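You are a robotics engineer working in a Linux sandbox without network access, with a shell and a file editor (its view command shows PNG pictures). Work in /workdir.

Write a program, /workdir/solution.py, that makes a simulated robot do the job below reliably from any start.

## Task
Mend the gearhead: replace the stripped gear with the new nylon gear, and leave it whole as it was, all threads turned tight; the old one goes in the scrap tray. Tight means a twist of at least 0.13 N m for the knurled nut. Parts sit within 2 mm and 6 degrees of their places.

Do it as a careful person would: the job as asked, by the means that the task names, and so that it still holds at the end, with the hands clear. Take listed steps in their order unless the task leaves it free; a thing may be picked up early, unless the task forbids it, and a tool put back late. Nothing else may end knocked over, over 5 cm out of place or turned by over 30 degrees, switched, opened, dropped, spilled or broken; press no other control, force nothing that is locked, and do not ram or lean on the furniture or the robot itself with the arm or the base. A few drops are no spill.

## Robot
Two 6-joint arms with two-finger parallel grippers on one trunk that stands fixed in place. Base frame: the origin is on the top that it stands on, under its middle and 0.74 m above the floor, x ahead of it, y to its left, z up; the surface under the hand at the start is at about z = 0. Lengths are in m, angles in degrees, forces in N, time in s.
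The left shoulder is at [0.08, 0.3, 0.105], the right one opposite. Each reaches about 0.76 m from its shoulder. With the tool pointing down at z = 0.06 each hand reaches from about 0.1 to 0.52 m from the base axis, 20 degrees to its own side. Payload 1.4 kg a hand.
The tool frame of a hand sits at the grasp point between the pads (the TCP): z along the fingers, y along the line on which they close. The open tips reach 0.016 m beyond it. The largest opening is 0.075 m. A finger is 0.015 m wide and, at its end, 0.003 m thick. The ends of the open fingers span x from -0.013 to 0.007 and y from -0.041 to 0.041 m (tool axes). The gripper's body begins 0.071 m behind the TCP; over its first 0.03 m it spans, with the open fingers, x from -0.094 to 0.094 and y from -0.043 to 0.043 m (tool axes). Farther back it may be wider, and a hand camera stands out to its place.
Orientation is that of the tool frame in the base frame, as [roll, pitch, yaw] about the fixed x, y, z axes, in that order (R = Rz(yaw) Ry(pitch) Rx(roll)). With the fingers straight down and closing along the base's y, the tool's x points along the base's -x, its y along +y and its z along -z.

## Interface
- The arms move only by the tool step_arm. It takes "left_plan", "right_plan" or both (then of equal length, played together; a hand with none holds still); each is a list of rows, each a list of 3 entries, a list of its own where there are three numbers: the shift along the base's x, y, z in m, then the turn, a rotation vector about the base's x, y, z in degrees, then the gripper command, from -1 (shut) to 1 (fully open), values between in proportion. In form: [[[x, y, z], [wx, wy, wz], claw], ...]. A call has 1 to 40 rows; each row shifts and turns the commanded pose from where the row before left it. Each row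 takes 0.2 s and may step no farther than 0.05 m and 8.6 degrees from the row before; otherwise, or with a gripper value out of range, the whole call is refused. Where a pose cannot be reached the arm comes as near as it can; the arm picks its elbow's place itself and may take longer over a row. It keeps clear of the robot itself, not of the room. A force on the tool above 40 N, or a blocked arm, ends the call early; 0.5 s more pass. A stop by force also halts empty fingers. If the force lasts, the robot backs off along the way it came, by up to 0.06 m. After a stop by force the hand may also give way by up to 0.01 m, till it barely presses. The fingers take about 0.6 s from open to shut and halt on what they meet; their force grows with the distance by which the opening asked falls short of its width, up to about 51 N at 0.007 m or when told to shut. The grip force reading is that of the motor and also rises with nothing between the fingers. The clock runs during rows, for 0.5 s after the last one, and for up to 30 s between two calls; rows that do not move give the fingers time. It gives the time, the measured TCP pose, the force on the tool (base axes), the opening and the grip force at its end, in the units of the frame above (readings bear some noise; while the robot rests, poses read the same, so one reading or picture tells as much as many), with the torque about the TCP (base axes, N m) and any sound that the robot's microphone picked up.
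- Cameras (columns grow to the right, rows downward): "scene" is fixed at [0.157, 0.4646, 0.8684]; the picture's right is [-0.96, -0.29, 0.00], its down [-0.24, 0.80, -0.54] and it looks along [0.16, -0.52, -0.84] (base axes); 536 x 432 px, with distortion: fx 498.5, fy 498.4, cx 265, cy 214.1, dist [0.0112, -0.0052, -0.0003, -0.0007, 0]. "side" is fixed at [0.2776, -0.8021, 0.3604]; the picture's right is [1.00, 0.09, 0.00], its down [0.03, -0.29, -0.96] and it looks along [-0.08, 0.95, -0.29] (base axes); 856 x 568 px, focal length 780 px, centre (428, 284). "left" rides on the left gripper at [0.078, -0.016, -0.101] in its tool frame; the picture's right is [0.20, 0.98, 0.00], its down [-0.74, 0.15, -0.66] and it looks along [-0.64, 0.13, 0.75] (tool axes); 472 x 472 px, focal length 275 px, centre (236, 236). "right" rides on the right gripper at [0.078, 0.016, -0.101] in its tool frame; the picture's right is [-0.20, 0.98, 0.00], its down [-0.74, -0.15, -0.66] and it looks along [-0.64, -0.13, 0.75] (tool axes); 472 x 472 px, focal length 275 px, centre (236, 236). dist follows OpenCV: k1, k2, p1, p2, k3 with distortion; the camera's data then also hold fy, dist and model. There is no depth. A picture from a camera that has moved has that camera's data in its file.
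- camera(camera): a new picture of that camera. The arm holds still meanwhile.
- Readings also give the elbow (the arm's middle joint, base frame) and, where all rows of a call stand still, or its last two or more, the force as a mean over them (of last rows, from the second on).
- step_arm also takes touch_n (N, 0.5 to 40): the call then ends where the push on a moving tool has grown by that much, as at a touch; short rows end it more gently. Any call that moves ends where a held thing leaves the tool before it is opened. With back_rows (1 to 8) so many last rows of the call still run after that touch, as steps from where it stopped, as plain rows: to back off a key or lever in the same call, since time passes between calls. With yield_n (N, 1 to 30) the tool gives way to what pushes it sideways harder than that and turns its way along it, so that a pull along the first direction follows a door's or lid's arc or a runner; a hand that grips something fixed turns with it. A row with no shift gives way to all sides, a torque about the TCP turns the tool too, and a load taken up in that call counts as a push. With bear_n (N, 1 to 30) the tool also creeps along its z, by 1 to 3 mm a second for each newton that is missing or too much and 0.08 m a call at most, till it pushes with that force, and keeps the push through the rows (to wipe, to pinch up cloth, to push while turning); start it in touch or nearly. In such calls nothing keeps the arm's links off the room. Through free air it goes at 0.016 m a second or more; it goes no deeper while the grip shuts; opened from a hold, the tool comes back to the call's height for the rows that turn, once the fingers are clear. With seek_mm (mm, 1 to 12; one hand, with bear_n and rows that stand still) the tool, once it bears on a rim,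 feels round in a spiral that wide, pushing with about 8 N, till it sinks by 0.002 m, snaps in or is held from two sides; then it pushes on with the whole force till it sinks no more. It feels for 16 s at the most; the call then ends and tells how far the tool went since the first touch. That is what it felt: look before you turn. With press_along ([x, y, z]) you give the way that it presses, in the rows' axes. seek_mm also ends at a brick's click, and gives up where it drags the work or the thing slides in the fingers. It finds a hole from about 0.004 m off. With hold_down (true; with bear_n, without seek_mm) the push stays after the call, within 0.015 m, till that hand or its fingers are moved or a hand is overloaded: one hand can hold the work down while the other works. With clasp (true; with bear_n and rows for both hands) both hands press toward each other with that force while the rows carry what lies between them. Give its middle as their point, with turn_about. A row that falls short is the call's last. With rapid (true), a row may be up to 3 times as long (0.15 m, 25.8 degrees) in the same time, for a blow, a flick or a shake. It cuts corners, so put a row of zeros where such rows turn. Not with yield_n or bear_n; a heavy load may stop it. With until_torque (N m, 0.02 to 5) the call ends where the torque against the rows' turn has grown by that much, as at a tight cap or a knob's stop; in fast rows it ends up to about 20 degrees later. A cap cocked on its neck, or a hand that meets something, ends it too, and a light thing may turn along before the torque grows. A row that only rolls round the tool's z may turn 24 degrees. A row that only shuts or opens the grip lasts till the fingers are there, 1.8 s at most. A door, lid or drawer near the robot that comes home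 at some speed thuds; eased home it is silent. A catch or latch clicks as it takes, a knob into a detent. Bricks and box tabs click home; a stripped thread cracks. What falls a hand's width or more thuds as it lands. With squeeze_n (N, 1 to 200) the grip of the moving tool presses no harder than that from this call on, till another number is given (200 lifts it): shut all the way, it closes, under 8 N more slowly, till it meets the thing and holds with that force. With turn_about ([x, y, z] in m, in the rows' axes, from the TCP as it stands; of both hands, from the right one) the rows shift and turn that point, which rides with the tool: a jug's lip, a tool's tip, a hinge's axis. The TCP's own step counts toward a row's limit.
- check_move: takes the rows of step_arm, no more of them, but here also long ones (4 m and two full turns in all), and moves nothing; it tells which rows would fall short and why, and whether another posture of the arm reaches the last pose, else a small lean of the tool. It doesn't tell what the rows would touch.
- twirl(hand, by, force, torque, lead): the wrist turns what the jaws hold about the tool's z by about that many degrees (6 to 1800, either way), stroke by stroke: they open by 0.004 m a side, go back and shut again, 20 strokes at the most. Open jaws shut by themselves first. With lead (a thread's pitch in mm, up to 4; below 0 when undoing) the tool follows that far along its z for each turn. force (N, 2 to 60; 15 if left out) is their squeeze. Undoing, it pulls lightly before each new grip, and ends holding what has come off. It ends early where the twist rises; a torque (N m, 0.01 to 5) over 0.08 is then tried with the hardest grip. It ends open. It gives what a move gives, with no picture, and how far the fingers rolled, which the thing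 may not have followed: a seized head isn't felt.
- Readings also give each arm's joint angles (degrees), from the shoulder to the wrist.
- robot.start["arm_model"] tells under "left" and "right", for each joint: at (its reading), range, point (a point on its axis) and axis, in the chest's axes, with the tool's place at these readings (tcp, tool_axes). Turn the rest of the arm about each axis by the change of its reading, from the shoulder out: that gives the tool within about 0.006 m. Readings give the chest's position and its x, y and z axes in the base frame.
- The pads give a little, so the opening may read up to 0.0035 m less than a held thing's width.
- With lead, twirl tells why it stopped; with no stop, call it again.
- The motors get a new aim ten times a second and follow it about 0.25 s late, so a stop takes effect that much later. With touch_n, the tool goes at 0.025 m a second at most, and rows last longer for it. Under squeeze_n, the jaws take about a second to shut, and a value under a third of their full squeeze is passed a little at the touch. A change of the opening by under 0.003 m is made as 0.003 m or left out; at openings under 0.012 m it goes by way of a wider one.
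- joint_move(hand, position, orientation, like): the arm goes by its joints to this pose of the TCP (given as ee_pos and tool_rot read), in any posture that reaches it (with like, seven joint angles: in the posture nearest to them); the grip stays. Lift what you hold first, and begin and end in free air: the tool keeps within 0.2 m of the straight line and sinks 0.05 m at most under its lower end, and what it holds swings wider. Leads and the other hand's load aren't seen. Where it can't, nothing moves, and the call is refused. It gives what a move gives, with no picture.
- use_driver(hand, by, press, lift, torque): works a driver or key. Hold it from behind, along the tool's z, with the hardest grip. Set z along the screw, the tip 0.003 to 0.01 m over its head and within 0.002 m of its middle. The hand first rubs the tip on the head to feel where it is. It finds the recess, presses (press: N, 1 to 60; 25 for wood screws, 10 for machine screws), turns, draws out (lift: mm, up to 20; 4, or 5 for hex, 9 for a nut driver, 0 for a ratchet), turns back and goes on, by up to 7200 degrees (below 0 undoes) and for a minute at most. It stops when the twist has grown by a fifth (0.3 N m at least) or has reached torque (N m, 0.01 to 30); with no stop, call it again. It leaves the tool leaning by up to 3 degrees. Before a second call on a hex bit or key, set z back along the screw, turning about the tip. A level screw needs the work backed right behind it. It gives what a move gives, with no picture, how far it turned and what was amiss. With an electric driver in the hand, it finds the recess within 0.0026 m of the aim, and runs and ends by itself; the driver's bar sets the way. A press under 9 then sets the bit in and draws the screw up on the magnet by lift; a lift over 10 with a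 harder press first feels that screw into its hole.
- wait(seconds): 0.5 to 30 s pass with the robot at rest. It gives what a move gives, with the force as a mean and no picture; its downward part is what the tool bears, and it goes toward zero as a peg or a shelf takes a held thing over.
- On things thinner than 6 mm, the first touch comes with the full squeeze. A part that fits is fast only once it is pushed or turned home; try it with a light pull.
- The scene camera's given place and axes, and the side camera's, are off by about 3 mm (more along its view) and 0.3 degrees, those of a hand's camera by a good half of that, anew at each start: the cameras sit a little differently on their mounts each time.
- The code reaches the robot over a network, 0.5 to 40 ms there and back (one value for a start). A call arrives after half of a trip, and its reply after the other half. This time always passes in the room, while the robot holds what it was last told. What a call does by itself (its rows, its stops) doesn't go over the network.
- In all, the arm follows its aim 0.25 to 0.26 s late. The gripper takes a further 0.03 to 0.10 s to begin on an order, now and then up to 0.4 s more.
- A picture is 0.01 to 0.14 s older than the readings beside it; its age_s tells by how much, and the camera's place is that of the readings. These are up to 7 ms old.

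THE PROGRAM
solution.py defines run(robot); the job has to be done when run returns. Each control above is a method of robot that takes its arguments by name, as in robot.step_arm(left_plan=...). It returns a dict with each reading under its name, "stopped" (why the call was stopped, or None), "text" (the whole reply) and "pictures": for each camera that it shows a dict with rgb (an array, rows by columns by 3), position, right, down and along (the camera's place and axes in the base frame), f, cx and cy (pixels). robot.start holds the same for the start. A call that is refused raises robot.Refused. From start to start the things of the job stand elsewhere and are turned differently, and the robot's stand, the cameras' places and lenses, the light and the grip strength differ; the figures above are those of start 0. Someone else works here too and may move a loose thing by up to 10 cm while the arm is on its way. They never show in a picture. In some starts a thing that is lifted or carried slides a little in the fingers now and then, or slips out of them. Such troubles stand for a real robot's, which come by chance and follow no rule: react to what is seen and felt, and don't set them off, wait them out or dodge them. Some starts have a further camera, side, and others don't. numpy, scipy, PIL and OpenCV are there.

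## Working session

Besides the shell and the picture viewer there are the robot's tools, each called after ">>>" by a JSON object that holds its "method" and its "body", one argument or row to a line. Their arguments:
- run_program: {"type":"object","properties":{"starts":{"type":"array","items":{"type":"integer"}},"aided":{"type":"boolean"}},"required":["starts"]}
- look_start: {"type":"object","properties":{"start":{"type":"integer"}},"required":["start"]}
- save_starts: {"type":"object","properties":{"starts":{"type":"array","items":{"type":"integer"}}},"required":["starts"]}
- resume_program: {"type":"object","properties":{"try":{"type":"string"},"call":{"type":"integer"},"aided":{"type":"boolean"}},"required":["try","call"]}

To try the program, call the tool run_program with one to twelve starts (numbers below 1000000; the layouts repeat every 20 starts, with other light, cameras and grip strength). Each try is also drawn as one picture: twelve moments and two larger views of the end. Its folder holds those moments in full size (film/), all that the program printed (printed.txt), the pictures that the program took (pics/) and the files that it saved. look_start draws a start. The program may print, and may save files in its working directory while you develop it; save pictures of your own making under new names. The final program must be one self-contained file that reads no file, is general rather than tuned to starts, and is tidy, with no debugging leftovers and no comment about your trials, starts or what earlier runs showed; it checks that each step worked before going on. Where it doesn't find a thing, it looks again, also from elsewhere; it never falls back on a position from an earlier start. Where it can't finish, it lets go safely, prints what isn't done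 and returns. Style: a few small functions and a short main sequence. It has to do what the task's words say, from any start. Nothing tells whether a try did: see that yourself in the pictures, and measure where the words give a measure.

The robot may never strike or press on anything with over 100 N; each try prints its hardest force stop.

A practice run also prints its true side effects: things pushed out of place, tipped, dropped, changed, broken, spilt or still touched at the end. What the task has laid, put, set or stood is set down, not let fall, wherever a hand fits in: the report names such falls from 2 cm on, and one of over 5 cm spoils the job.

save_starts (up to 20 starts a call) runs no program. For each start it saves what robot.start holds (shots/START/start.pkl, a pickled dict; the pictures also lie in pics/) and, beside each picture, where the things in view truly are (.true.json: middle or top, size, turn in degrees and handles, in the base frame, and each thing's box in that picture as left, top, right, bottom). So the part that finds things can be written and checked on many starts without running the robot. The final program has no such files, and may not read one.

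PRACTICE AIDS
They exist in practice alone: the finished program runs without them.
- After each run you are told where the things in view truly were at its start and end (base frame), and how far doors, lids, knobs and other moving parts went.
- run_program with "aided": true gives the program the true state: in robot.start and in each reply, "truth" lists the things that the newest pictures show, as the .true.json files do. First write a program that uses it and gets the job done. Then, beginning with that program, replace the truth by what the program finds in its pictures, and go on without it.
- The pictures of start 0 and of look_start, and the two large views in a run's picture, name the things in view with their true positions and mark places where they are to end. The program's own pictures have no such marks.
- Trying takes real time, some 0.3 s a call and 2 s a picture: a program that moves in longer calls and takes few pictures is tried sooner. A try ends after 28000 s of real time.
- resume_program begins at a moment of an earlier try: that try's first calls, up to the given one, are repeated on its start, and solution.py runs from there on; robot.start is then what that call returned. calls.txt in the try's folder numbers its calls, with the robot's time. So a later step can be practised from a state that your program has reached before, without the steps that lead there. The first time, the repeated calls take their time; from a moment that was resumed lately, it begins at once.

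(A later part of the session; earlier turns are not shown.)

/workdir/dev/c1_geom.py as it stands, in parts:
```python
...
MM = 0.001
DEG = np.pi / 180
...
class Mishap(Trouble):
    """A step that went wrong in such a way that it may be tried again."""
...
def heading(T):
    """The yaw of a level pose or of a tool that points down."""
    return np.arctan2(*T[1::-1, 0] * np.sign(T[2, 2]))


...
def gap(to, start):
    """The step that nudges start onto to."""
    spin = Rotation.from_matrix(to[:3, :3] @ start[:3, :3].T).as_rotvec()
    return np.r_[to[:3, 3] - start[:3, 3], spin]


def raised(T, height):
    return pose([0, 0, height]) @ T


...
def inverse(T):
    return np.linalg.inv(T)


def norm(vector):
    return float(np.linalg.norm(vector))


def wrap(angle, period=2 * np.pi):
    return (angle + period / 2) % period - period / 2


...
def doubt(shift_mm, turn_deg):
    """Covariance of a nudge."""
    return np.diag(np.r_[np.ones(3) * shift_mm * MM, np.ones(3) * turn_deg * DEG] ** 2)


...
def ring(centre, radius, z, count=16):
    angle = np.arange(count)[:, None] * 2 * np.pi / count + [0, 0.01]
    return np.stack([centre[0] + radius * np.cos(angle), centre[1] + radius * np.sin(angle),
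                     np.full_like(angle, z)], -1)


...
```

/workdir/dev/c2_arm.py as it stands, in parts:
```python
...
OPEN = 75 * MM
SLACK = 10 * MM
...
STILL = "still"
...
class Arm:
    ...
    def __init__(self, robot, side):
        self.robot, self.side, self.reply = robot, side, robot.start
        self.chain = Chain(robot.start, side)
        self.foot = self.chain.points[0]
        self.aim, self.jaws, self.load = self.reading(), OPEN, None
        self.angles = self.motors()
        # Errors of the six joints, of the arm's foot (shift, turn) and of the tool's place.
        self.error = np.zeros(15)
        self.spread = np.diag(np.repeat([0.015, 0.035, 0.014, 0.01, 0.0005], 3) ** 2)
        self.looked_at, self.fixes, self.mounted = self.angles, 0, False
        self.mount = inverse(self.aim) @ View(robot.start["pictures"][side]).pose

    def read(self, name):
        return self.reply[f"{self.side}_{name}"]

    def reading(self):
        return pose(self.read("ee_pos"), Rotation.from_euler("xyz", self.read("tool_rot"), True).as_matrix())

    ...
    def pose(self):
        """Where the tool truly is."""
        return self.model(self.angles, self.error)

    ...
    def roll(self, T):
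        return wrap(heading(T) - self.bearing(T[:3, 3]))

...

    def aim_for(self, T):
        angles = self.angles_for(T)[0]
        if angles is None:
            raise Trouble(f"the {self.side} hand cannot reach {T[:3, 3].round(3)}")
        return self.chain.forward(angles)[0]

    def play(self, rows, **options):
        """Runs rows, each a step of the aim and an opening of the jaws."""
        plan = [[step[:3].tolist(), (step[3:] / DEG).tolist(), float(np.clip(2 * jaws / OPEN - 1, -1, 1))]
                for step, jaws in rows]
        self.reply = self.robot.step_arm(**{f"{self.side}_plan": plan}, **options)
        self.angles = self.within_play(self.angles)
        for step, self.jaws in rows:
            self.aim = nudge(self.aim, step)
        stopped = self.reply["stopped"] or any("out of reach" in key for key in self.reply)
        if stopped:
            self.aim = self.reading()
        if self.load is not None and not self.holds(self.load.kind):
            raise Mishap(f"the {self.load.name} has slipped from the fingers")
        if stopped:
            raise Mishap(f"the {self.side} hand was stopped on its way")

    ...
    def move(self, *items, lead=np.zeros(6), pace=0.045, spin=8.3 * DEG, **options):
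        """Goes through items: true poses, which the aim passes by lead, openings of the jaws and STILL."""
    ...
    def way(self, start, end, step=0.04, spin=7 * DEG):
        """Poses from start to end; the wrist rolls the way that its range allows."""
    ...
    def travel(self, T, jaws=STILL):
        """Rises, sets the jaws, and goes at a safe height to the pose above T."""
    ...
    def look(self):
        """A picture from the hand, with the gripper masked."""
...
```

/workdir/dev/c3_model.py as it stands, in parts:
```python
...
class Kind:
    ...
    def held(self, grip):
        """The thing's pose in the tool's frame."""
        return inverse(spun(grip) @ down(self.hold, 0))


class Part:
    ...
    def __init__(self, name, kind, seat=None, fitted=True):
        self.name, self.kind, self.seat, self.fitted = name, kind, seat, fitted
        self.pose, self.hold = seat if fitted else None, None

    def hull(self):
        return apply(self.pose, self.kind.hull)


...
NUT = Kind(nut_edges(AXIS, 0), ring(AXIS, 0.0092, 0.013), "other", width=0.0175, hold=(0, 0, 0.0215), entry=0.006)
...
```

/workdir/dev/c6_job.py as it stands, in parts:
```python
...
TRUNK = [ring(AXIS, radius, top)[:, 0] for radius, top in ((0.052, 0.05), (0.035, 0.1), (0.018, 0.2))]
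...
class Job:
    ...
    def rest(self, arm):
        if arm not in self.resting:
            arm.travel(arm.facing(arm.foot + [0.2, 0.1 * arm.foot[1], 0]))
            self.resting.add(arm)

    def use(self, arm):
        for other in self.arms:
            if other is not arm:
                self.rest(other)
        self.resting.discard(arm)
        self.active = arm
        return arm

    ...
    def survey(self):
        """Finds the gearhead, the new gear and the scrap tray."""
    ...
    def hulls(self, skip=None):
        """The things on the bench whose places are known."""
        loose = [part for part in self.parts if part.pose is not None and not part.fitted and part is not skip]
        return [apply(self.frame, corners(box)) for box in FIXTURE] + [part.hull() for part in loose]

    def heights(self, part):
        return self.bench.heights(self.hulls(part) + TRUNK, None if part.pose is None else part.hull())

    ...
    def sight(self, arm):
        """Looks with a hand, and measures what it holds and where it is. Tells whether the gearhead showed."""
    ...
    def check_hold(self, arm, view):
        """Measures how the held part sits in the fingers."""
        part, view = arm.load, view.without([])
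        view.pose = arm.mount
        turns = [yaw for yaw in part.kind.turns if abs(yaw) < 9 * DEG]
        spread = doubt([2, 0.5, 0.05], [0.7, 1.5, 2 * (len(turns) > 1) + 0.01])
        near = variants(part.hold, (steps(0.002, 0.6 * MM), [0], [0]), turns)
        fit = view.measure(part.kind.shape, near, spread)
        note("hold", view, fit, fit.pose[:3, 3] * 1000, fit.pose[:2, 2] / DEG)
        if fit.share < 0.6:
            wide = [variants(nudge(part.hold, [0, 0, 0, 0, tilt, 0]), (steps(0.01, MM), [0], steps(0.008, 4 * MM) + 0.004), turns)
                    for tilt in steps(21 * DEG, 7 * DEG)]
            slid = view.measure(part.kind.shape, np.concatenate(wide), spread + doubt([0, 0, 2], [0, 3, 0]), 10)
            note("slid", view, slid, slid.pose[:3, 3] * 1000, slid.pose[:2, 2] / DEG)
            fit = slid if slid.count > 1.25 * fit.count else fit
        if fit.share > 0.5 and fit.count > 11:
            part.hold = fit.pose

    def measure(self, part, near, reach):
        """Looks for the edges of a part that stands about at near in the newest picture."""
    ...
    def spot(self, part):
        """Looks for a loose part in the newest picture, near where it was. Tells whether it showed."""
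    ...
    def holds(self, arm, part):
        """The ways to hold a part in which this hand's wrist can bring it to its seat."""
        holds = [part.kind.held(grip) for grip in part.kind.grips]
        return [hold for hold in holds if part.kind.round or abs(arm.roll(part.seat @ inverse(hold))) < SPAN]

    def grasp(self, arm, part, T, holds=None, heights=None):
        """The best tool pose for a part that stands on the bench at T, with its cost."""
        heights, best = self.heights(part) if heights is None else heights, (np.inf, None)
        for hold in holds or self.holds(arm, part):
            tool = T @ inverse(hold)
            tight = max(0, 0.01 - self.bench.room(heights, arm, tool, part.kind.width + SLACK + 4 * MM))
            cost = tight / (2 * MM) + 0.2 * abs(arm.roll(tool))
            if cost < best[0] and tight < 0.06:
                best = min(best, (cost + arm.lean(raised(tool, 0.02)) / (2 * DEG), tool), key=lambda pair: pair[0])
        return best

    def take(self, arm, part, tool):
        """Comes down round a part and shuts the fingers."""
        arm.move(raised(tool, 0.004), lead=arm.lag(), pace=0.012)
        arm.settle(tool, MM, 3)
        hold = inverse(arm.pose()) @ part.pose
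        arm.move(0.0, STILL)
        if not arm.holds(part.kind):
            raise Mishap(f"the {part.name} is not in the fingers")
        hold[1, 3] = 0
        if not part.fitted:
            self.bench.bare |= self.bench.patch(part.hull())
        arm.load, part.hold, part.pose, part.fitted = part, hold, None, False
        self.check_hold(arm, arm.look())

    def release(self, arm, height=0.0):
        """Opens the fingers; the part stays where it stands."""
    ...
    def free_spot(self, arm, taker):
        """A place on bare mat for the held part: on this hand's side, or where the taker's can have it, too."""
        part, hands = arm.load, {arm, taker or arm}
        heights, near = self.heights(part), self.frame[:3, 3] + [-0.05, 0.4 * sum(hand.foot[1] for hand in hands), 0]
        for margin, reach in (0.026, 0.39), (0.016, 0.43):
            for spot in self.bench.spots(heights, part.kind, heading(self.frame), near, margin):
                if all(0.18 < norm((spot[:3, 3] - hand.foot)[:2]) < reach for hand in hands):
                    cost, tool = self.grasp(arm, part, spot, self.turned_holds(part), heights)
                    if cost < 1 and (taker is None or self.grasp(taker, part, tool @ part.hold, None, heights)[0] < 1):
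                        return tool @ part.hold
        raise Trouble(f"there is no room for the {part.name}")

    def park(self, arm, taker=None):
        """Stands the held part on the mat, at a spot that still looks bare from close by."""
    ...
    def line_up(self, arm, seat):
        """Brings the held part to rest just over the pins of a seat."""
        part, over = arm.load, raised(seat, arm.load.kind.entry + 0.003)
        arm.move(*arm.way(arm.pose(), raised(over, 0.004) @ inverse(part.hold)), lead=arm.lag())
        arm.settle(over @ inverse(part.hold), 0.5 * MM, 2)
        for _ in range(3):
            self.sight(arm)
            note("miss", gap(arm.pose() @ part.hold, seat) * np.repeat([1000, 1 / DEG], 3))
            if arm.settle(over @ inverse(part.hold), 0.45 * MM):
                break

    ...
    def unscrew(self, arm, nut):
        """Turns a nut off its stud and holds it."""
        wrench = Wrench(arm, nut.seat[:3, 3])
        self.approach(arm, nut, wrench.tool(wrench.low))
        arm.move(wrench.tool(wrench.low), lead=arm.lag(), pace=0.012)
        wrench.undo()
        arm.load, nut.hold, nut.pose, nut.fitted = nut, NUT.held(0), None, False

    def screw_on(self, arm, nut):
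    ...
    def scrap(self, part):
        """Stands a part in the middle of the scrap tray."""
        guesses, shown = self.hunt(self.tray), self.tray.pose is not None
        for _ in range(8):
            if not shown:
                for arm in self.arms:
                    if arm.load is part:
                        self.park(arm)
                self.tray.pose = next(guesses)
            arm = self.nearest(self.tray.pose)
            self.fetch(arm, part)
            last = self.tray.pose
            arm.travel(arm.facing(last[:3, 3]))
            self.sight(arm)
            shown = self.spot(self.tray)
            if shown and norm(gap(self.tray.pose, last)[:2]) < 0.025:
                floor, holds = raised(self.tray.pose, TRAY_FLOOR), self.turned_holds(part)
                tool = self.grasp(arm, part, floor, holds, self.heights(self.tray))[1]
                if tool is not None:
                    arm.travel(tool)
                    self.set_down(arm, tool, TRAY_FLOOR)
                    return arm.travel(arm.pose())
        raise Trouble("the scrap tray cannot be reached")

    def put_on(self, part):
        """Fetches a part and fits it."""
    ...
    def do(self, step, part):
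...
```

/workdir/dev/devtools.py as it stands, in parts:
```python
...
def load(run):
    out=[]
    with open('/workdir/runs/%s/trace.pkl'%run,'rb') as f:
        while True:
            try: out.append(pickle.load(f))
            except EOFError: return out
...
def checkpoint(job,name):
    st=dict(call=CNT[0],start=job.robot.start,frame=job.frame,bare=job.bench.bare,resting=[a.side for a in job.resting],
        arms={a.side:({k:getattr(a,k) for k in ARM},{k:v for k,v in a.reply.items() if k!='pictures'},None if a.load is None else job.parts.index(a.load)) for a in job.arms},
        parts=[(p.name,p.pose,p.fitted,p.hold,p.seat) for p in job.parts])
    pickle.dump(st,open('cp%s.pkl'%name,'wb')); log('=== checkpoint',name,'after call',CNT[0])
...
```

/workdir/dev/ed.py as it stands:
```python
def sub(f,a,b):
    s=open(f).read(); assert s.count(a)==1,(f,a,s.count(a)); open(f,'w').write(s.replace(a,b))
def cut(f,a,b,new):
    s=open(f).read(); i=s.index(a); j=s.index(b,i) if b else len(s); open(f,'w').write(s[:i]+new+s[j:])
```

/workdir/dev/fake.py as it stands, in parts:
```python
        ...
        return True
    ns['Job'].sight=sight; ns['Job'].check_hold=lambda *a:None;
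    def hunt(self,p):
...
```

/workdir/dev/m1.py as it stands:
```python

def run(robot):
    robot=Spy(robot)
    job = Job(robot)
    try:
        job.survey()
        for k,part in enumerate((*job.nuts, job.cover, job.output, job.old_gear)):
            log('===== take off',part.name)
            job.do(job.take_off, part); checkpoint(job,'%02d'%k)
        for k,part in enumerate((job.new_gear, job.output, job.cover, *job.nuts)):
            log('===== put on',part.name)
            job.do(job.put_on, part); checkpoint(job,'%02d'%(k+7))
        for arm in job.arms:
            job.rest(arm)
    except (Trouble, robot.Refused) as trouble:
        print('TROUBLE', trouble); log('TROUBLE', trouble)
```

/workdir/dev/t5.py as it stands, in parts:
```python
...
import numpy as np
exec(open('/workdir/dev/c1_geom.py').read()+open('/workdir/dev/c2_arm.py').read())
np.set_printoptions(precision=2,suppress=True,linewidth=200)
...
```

View /workdir/pics/z1.png

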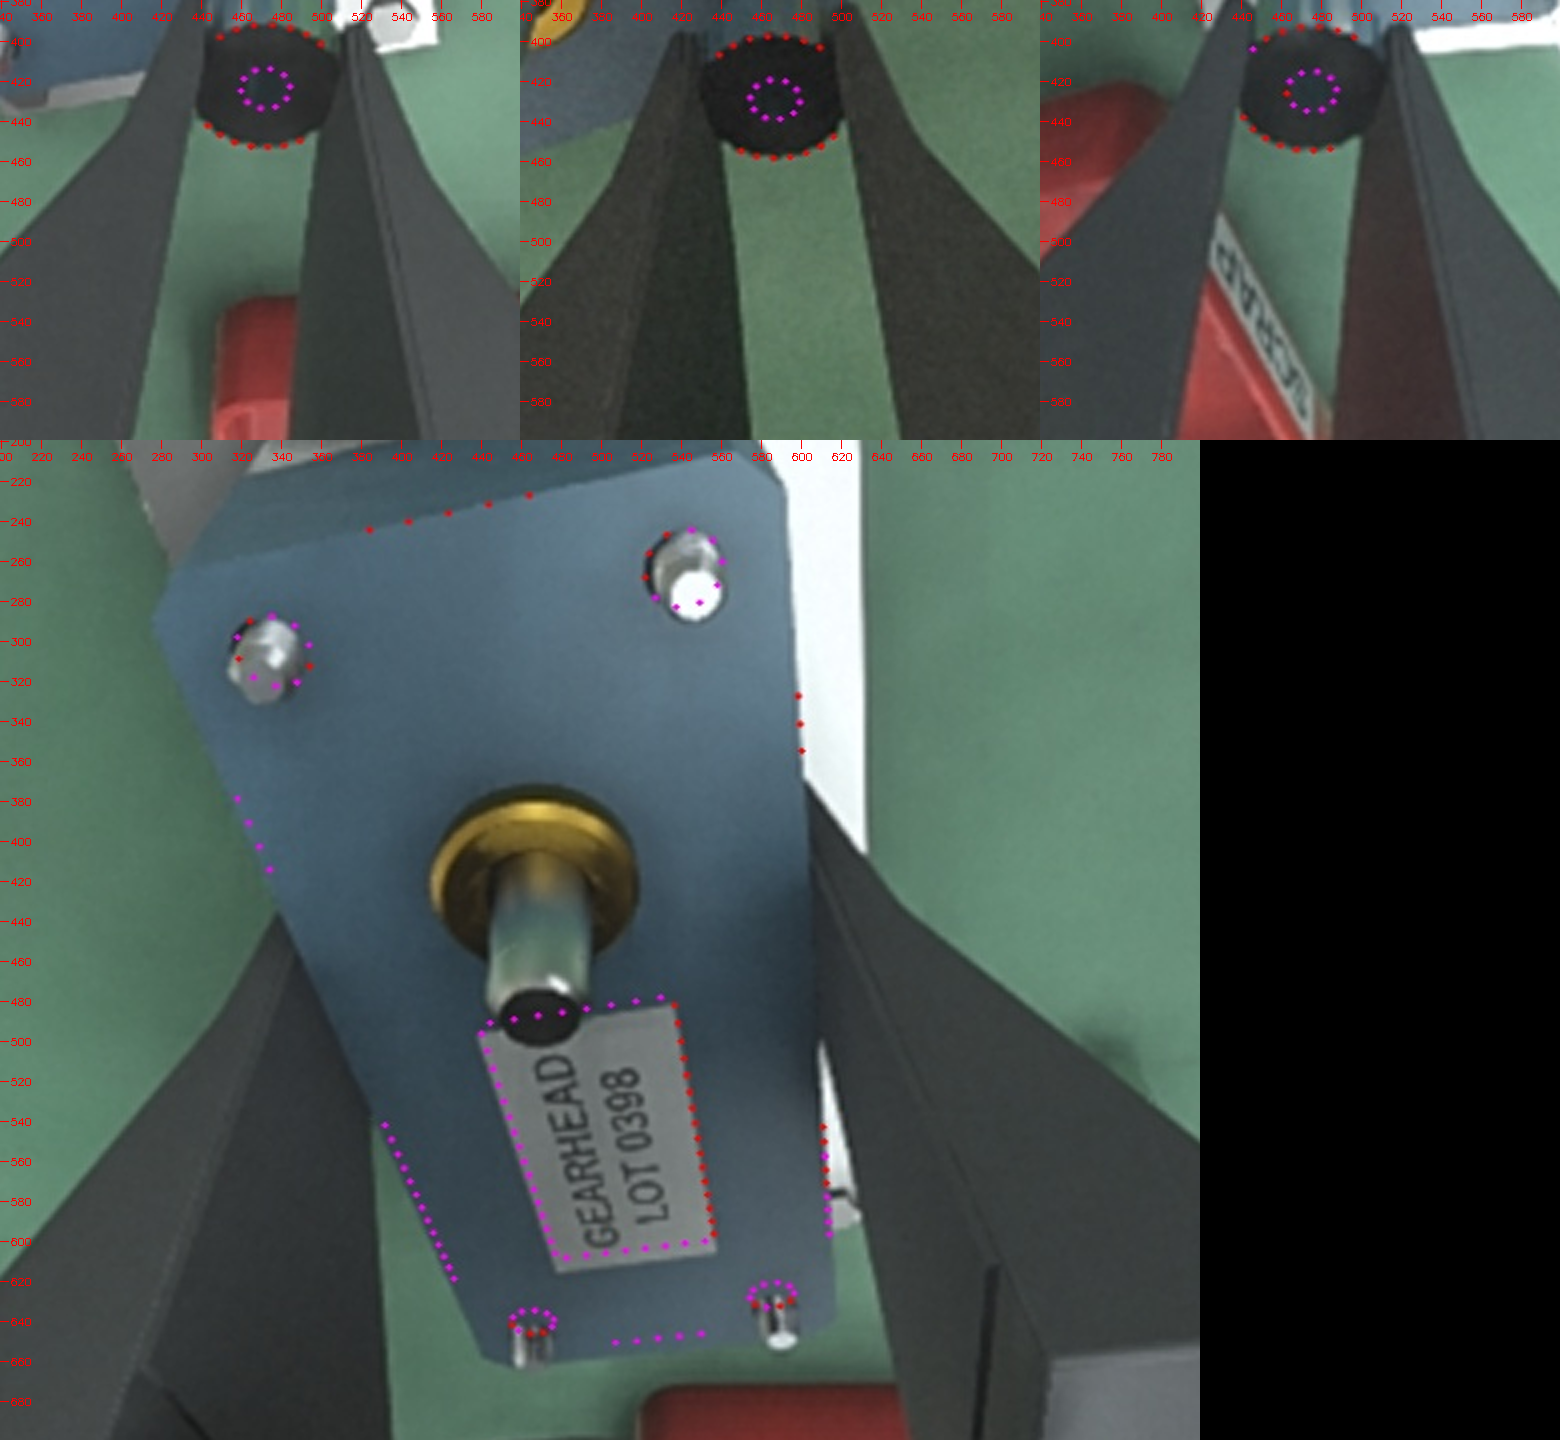

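```bash
cd /workdir/dev; python3 - <<'E'
from ed import *
sub('c6_job.py','''        hold = inverse(arm.pose()) @ part.pose
        arm.move(0.0, STILL)
        if not arm.holds(part.kind):
            raise Mishap(f"the {part.name} is not in the fingers")
        hold[1, 3] = 0
''','''        arm.move(0.0, STILL)
        if not arm.holds(part.kind):
            raise Mishap(f"the {part.name} is not in the fingers")
        hold = inverse(arm.pose()) @ part.pose
        hold[1, 3] = 0
''')
sub('c6_job.py','''        self.check_hold(arm, arm.look())
''','''        self.check_hold(arm, arm.look())
        part.gripped = part.hold
''')
sub('c6_job.py','''        arm.load, nut.hold, nut.pose, nut.fitted = nut, NUT.held(0), None, False
''','''        self.have(arm, nut, NUT.held(0))
''')
sub('c6_job.py','''        arm.load, part.hold, part.pose, part.fitted = part, hold, None, False
        self.check_hold(arm, arm.look())
''','''        self.have(arm, part, hold)

    def have(self, arm, part, hold):
        """Notes how a part sits in the fingers that have just shut on it."""
        arm.load, part.hold, part.pose, part.fitted = part, hold, None, False
        self.check_hold(arm, arm.look())
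''')
sub('c3_model.py','self.pose, self.hold = seat if fitted else None, None','self.pose, self.hold, self.gripped = seat if fitted else None, None, None')
sub('c3_model.py','''    def hull(self):''','''    def has_slid(self):
        slide = gap(self.hold, self.gripped)
        return norm(slide[:3]) > 1.5 * MM or norm(slide[3:5]) > 3 * DEG

    def hull(self):''')
sub('c6_job.py',"spread = doubt([2, 0.5, 0.05],","spread = doubt([2, 0.5, 0.5],")
sub('c6_job.py',"        if fit.share < 0.6:\n            wide","        if fit.share < 0.48:\n            wide")
sub('c6_job.py',"if fit.share > 0.5 and fit.count > 11:","if fit.share > 0.48 and fit.count > 11:")
sub('c6_job.py','''        part, over = arm.load, raised(seat, arm.load.kind.entry + 0.003)
''','''        part, over = arm.load, raised(seat, arm.load.kind.entry + 0.003)
        if part.has_slid():
            raise Mishap(f"the {part.name} has slid in the fingers")
''')
# feet, stops, parking
sub('c6_job.py',"self.hulls(part) + TRUNK,","self.hulls(part) + TRUNK + [arm.base for arm in self.arms],")
sub('c2_arm.py',"        self.aim, self.jaws, self.load = self.reading(), OPEN, None","        self.base = ring(self.foot, 0.052, 0.16)[:, 0]\n        self.aim, self.jaws, self.load, self.stops = self.reading(), OPEN, None, []")
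sub('c2_arm.py','''        if stopped:
            raise Mishap''','''        if stopped:
            self.stops.append(self.pose())
            raise Mishap''')
sub('c2_arm.py','''    def aim_for(self, T):''','''    def stops_near(self, T):
        """How often the hand was stopped at about this place and heading."""
        return sum(norm(gap(T, stop)[:2]) < 0.04 and abs(wrap(heading(T) - heading(stop))) < 40 * DEG for stop in self.stops)

    def aim_for(self, T):''')
sub('c6_job.py',"cost = tight / (2 * MM) + 0.2 * abs(arm.roll(tool))","cost = tight / (2 * MM) + 0.2 * abs(arm.roll(tool)) + 4 * arm.stops_near(tool)")
sub('c6_job.py',"for margin, reach in (0.026, 0.39), (0.016, 0.43):","for margin, inner, outer in (0.026, 0.22, 0.39), (0.02, 0.18, 0.41), (0.014, 0.16, 0.44):")
sub('c6_job.py',"0.18 < norm((spot[:3, 3] - hand.foot)[:2]) < reach","inner < norm((spot[:3, 3] - hand.foot)[:2]) < outer")
sub('c6_job.py','''                    return arm.travel(arm.pose())
''','''                    arm.travel(arm.pose())
                    self.sight(arm)
                    return self.measure(part, part.pose, 0.004)
''')
s=open('c6_job.py').read()
s=s.rstrip('\n')+'''

    def withdraw(self, arm):
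        """Sets down what a hand still holds, and takes the hand out of the way."""
        for _ in range(3):
            try:
                if arm.load is not None and arm.holds(arm.load.kind):
                    self.park(self.use(arm))
                arm.load = None
                if arm not in self.resting:
                    arm.move(min(OPEN, arm.read("opening") + SLACK))
                return self.rest(arm)
            except (Trouble, self.robot.Refused) as trouble:
                print(f"The {arm.side} hand is not clear yet: {trouble}")
'''
open('c6_job.py','w').write(s)
open('m1.py','w').write('''

def run(robot):
    robot=Spy(robot)
    job = Job(robot)
    try:
        job.survey()
        for k,part in enumerate((*job.nuts, job.cover, job.output, job.old_gear)):
            log('===== take off',part.name)
            job.do(job.take_off, part); checkpoint(job,'%02d'%k)
        for k,part in enumerate((job.new_gear, job.output, job.cover, *job.nuts)):
            log('===== put on',part.name)
            job.do(job.put_on, part); checkpoint(job,'%02d'%(k+7))
    except (Trouble, robot.Refused) as trouble:
        print('TROUBLE', trouble); log('TROUBLE', trouble)
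    for arm in job.arms:
        job.withdraw(arm)
''')
E
sed -i "s/ns\['Job'\].check_hold=lambda \*a:None;/ns['Job'].check_hold=lambda *a:None; ns['Job'].measure=lambda s,p,n,r:n/" fake.py
./build.sh m1.py && (python3 fake.py 0 1 2 3 4 5 6 7 8 9 > /tmp/f1.txt 2>&1; cp ../pics/z1.png ../pics/z2.png; python3 fake.py 10 11 12 13 14 15 16 17 18 19 >/tmp/f2.txt 2>&1; cat /tmp/f1.txt /tmp/f2.txt | cut -c1-200)
```

```text
0 sim 756 pics 65 lean 5 cpu 7.6 nut:r0 nut:r0 nut:r0 nut:r0 cov:r0 out:r0 str:r0 str:l0 >new:r0 >out:r0 >cov:r0 >nut:r0 >nut:r0 >nut:r0 >nut:r0
1 sim 760 pics 64 lean 10 cpu 7.9 nut:r0 nut:r0 nut:r0 nut:r0 cov:r0 out:r0 str:r0 str:l0 >new:r0 >out:r0 >cov:r0 >nut:r0 >nut:r0 >nut:r0 >nut:r0
2 sim 760 pics 65 lean 5 cpu 6.3 nut:r0 nut:r0 nut:l0 nut:l0 cov:r0 out:r0 str:r0 str:l0 >new:r0 >out:r0 >cov:r0 >nut:r0 >nut:r0 >nut:l0 >nut:l0
3 sim 759 pics 65 lean 5 cpu 8.6 nut:r0 nut:r0 nut:r0 nut:r0 cov:r0 out:r0 str:r0 str:l0 >new:r0 >out:r0 >cov:r0 >nut:r0 >nut:r0 >nut:r0 >nut:r0
4 sim 762 pics 65 lean 2 cpu 5.9 nut:r0 nut:r0 nut:l0 nut:l0 cov:r0 out:r0 str:r0 str:l0 >new:r0 >out:r0 >cov:r0 >nut:r0 >nut:r0 >nut:l0 >nut:l0
5 sim 744 pics 63 lean 5 cpu 7.7 nut:r0 nut:r0 nut:r0 nut:r0 cov:r0 out:r0 str:r0 str:l0 >new:r0 >out:r0 >cov:r0 >nut:r0 >nut:r0 >nut:r0 >nut:r0
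6 sim 749 pics 65 lean 5 cpu 7.4 nut:r0 nut:r0 nut:r0 nut:r0 cov:r0 out:r0 str:r0 str:l0 >new:r0 >out:r0 >cov:r0 >nut:r0 >nut:r0 >nut:r0 >nut:r0
7 HUNT scrap tray sim 773 pics 65 lean 5 cpu 7.1 nut:r0 nut:r0 nut:r0 nut:r0 cov:r0 out:r0 str:r0 str:l0 >new:r0 >out:r0 >cov:r0 >nut:r0 >nut:r0 >nut:r0 >nut:r0
8 sim 754 pics 65 lean 5 cpu 7.6 nut:r0 nut:r0 nut:r0 nut:r0 cov:r0 out:r0 str:r0 str:l0 >new:r0 >out:r0 >cov:r0 >nut:r0 >nut:r0 >nut:r0 >nut:r0
9 sim 751 pics 65 lean 5 cpu 6.9 nut:r0 nut:r0 nut:r0 nut:r0 cov:r0 out:r0 str:r0 str:l0 >new:r0 >out:r0 >cov:r0 >nut:r0 >nut:r0 >nut:r0 >nut:r0
10 sim 763 pics 65 lean 2 cpu 6.2 nut:r0 nut:r0 nut:l0 nut:l0 cov:r0 out:r0 str:r0 str:l0 >new:r0 >out:r0 >cov:r0 >nut:r0 >nut:r0 >nut:l0 >nut:l0
11 sim 763 pics 65 lean 5 cpu 9.4 nut:r0 nut:r0 nut:r0 nut:r0 cov:r0 out:r0 str:r0 str:l0 >new:r0 >out:r0 >cov:r0 >nut:r0 >nut:r0 >nut:r0 >nut:r0
12 sim 764 pics 65 lean 5 cpu 6.3 nut:r0 nut:r0 nut:l0 nut:l0 cov:r0 out:r0 str:r0 str:l0 >new:r0 >out:r0 >cov:r0 >nut:r0 >nut:r0 >nut:l0 >nut:l0
13 sim 761 pics 65 lean 5 cpu 9.0 nut:r0 nut:r0 nut:r0 nut:r0 cov:r0 out:r0 str:r0 str:l0 >new:r0 >out:r0 >cov:r0 >nut:r0 >nut:r0 >nut:r0 >nut:r0
14 sim 745 pics 65 lean 5 cpu 7.3 nut:r0 nut:r0 nut:r0 nut:r0 cov:r0 out:r0 str:r0 str:l0 >new:r0 >out:r0 >cov:r0 >nut:r0 >nut:r0 >nut:r0 >nut:r0
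15 sim 751 pics 65 lean 11 cpu 6.4 nut:r0 nut:r0 nut:l0 nut:l0 cov:r0 out:r0 str:r0 str:l0 >new:r0 >out:r0 >cov:r0 >nut:r0 >nut:r0 >nut:l0 >nut:l0
16 sim 758 pics 65 lean 5 cpu 8.2 nut:r0 nut:r0 nut:r0 nut:r0 cov:r0 out:r0 str:r0 str:l0 >new:r0 >out:r0 >cov:r0 >nut:r0 >nut:r0 >nut:r0 >nut:r0
17 sim 759 pics 65 lean 5 cpu 8.6 nut:r0 nut:r0 nut:r0 nut:r0 cov:r0 out:r0 str:r0 str:l0 >new:r0 >out:r0 >cov:r0 >nut:r0 >nut:r0 >nut:r0 >nut:r0
18 sim 769 pics 65 lean 2 cpu 6.3 nut:r0 nut:r0 nut:l0 nut:l0 cov:r0 out:r0 str:r0 str:l0 >new:r0 >out:r0 >cov:r0 >nut:r0 >nut:r0 >nut:l0 >nut:l0
19 sim 740 pics 65 lean 5 cpu 5.7 nut:r0 nut:r0 nut:r0 nut:r0 cov:r0 out:r0 str:r0 str:l0 >new:r0 >out:r0 >cov:r0 >nut:r0 >nut:r0 >nut:r0 >nut:r0
```

View /workdir/pics/z2.png

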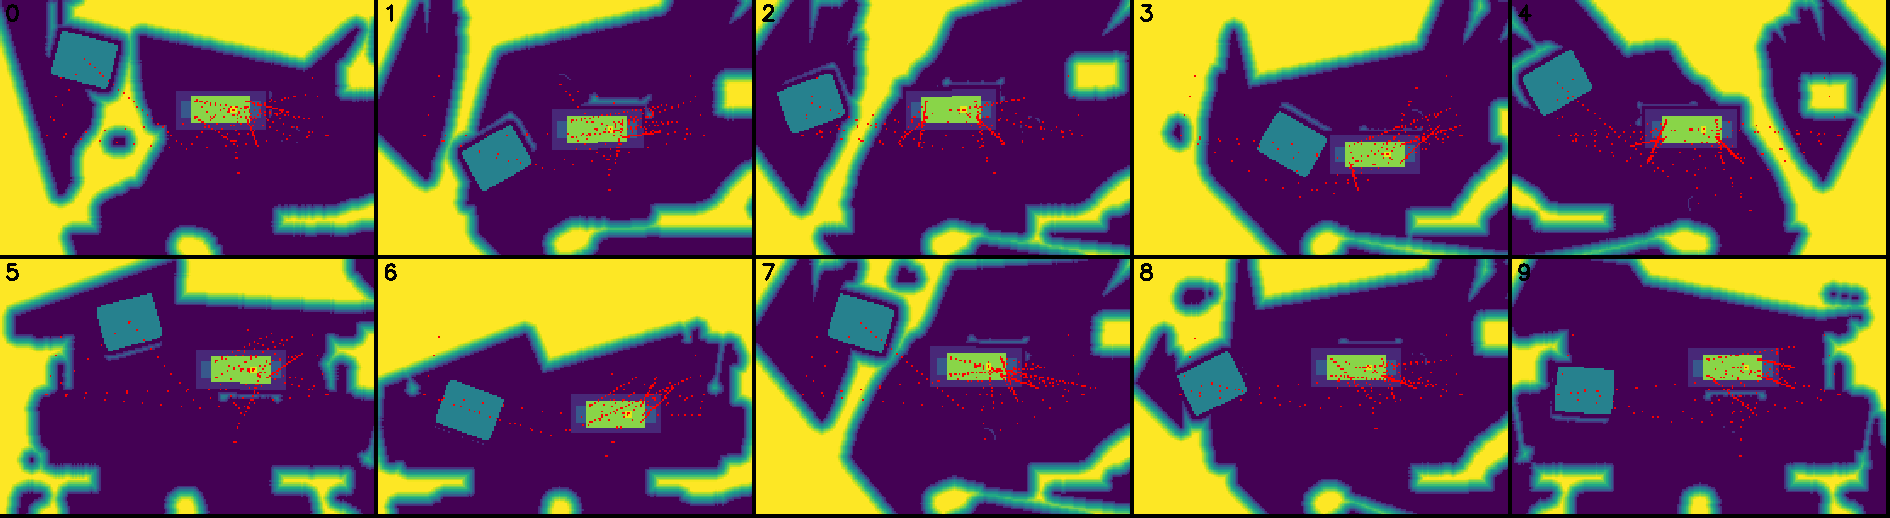

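>>> {"method": "save_starts", "body": {
  "starts": [100,101,102,103,104,105,106,107,108,109,110,111,112,113,114,115,116,117,118,119]
}}

```text
shots/100: start.pkl, pics/000_scene.true.json, pics/000_right.true.json, pics/000_left.true.json, pics/000_side.true.json
shots/101: start.pkl, pics/000_scene.true.json, pics/000_right.true.json, pics/000_left.true.json, pics/000_side.true.json
shots/102: start.pkl, pics/000_scene.true.json, pics/000_right.true.json, pics/000_left.true.json, pics/000_side.true.json
shots/103: start.pkl, pics/000_scene.true.json, pics/000_right.true.json, pics/000_left.true.json, pics/000_side.true.json
shots/104: start.pkl, pics/000_scene.true.json, pics/000_right.true.json, pics/000_left.true.json, pics/000_side.true.json
shots/105: start.pkl, pics/000_scene.true.json, pics/000_right.true.json, pics/000_left.true.json, pics/000_side.true.json
shots/106: start.pkl, pics/000_scene.true.json, pics/000_right.true.json, pics/000_left.true.json, pics/000_side.true.json
shots/107: start.pkl, pics/000_scene.true.json, pics/000_right.true.json, pics/000_left.true.json, pics/000_side.true.json
shots/108: start.pkl, pics/000_scene.true.json, pics/000_right.true.json, pics/000_left.true.json, pics/000_side.true.json
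shots/109: start.pkl, pics/000_scene.true.json, pics/000_right.true.json, pics/000_left.true.json, pics/000_side.true.json
shots/110: start.pkl, pics/000_scene.true.json, pics/000_right.true.json, pics/000_left.true.json, pics/000_side.true.json
shots/111: start.pkl, pics/000_scene.true.json, pics/000_right.true.json, pics/000_left.true.json, pics/000_side.true.json
shots/112: start.pkl, pics/000_scene.true.json, pics/000_right.true.json, pics/000_left.true.json, pics/000_side.true.json
shots/113: start.pkl, pics/000_scene.true.json, pics/000_right.true.json, pics/000_left.true.json, pics/000_side.true.json
shots/114: start.pkl, pics/000_scene.true.json, pics/000_right.true.json, pics/000_left.true.json, pics/000_side.true.json
shots/115: start.pkl, pics/000_scene.true.json, pics/000_right.true.json, pics/000_left.true.json, pics/000_side.true.json
shots/116: start.pkl, pics/000_scene.true.json, pics/000_right.true.json, pics/000_left.true.json, pics/000_side.true.json
shots/117: start.pkl, pics/000_scene.true.json, pics/000_right.true.json, pics/000_left.true.json, pics/000_side.true.json
shots/118: start.pkl, pics/000_scene.true.json, pics/000_right.true.json, pics/000_left.true.json, pics/000_side.true.json
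shots/119: start.pkl, pics/000_scene.true.json, pics/000_right.true.json, pics/000_left.true.json, pics/000_side.true.json
```

>>> {"method": "save_starts", "body": {
  "starts": [120,121,122,123,124,125,126,127,128,129,130,131,132,133,134,135,136,137,138,139]
}}

```text
shots/120: start.pkl, pics/000_scene.true.json, pics/000_right.true.json, pics/000_left.true.json, pics/000_side.true.json
shots/121: start.pkl, pics/000_scene.true.json, pics/000_right.true.json, pics/000_left.true.json, pics/000_side.true.json
shots/122: start.pkl, pics/000_scene.true.json, pics/000_right.true.json, pics/000_left.true.json, pics/000_side.true.json
shots/123: start.pkl, pics/000_scene.true.json, pics/000_right.true.json, pics/000_left.true.json, pics/000_side.true.json
shots/124: start.pkl, pics/000_scene.true.json, pics/000_right.true.json, pics/000_left.true.json, pics/000_side.true.json
shots/125: start.pkl, pics/000_scene.true.json, pics/000_right.true.json, pics/000_left.true.json, pics/000_side.true.json
shots/126: start.pkl, pics/000_scene.true.json, pics/000_right.true.json, pics/000_left.true.json, pics/000_side.true.json
shots/127: start.pkl, pics/000_scene.true.json, pics/000_right.true.json, pics/000_left.true.json, pics/000_side.true.json
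shots/128: start.pkl, pics/000_scene.true.json, pics/000_right.true.json, pics/000_left.true.json, pics/000_side.true.json
shots/129: start.pkl, pics/000_scene.true.json, pics/000_right.true.json, pics/000_left.true.json, pics/000_side.true.json
shots/130: start.pkl, pics/000_scene.true.json, pics/000_right.true.json, pics/000_left.true.json, pics/000_side.true.json
shots/131: start.pkl, pics/000_scene.true.json, pics/000_right.true.json, pics/000_left.true.json, pics/000_side.true.json
shots/132: start.pkl, pics/000_scene.true.json, pics/000_right.true.json, pics/000_left.true.json, pics/000_side.true.json
shots/133: start.pkl, pics/000_scene.true.json, pics/000_right.true.json, pics/000_left.true.json, pics/000_side.true.json
shots/134: start.pkl, pics/000_scene.true.json, pics/000_right.true.json, pics/000_left.true.json, pics/000_side.true.json
shots/135: start.pkl, pics/000_scene.true.json, pics/000_right.true.json, pics/000_left.true.json, pics/000_side.true.json
shots/136: start.pkl, pics/000_scene.true.json, pics/000_right.true.json, pics/000_left.true.json, pics/000_side.true.json
shots/137: start.pkl, pics/000_scene.true.json, pics/000_right.true.json, pics/000_left.true.json, pics/000_side.true.json
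shots/138: start.pkl, pics/000_scene.true.json, pics/000_right.true.json, pics/000_left.true.json, pics/000_side.true.json
shots/139: start.pkl, pics/000_scene.true.json, pics/000_right.true.json, pics/000_left.true.json, pics/000_side.true.json
```

>>> {"method": "save_starts", "body": {
  "starts": [140,141,142,143,144,145,146,147,148,149,150,151,152,153,154,155,156,157,158,159]
}}

```text
shots/140: start.pkl, pics/000_scene.true.json, pics/000_right.true.json, pics/000_left.true.json, pics/000_side.true.json
shots/141: start.pkl, pics/000_scene.true.json, pics/000_right.true.json, pics/000_left.true.json, pics/000_side.true.json
shots/142: start.pkl, pics/000_scene.true.json, pics/000_right.true.json, pics/000_left.true.json, pics/000_side.true.json
shots/143: start.pkl, pics/000_scene.true.json, pics/000_right.true.json, pics/000_left.true.json, pics/000_side.true.json
shots/144: start.pkl, pics/000_scene.true.json, pics/000_right.true.json, pics/000_left.true.json, pics/000_side.true.json
shots/145: start.pkl, pics/000_scene.true.json, pics/000_right.true.json, pics/000_left.true.json, pics/000_side.true.json
shots/146: start.pkl, pics/000_scene.true.json, pics/000_right.true.json, pics/000_left.true.json, pics/000_side.true.json
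shots/147: start.pkl, pics/000_scene.true.json, pics/000_right.true.json, pics/000_left.true.json, pics/000_side.true.json
shots/148: start.pkl, pics/000_scene.true.json, pics/000_right.true.json, pics/000_left.true.json, pics/000_side.true.json
shots/149: start.pkl, pics/000_scene.true.json, pics/000_right.true.json, pics/000_left.true.json, pics/000_side.true.json
shots/150: start.pkl, pics/000_scene.true.json, pics/000_right.true.json, pics/000_left.true.json, pics/000_side.true.json
shots/151: start.pkl, pics/000_scene.true.json, pics/000_right.true.json, pics/000_left.true.json, pics/000_side.true.json
shots/152: start.pkl, pics/000_scene.true.json, pics/000_right.true.json, pics/000_left.true.json, pics/000_side.true.json
shots/153: start.pkl, pics/000_scene.true.json, pics/000_right.true.json, pics/000_left.true.json, pics/000_side.true.json
shots/154: start.pkl, pics/000_scene.true.json, pics/000_right.true.json, pics/000_left.true.json, pics/000_side.true.json
shots/155: start.pkl, pics/000_scene.true.json, pics/000_right.true.json, pics/000_left.true.json, pics/000_side.true.json
shots/156: start.pkl, pics/000_scene.true.json, pics/000_right.true.json, pics/000_left.true.json, pics/000_side.true.json
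shots/157: start.pkl, pics/000_scene.true.json, pics/000_right.true.json, pics/000_left.true.json, pics/000_side.true.json
shots/158: start.pkl, pics/000_scene.true.json, pics/000_right.true.json, pics/000_left.true.json, pics/000_side.true.json
shots/159: start.pkl, pics/000_scene.true.json, pics/000_right.true.json, pics/000_left.true.json, pics/000_side.true.json
```

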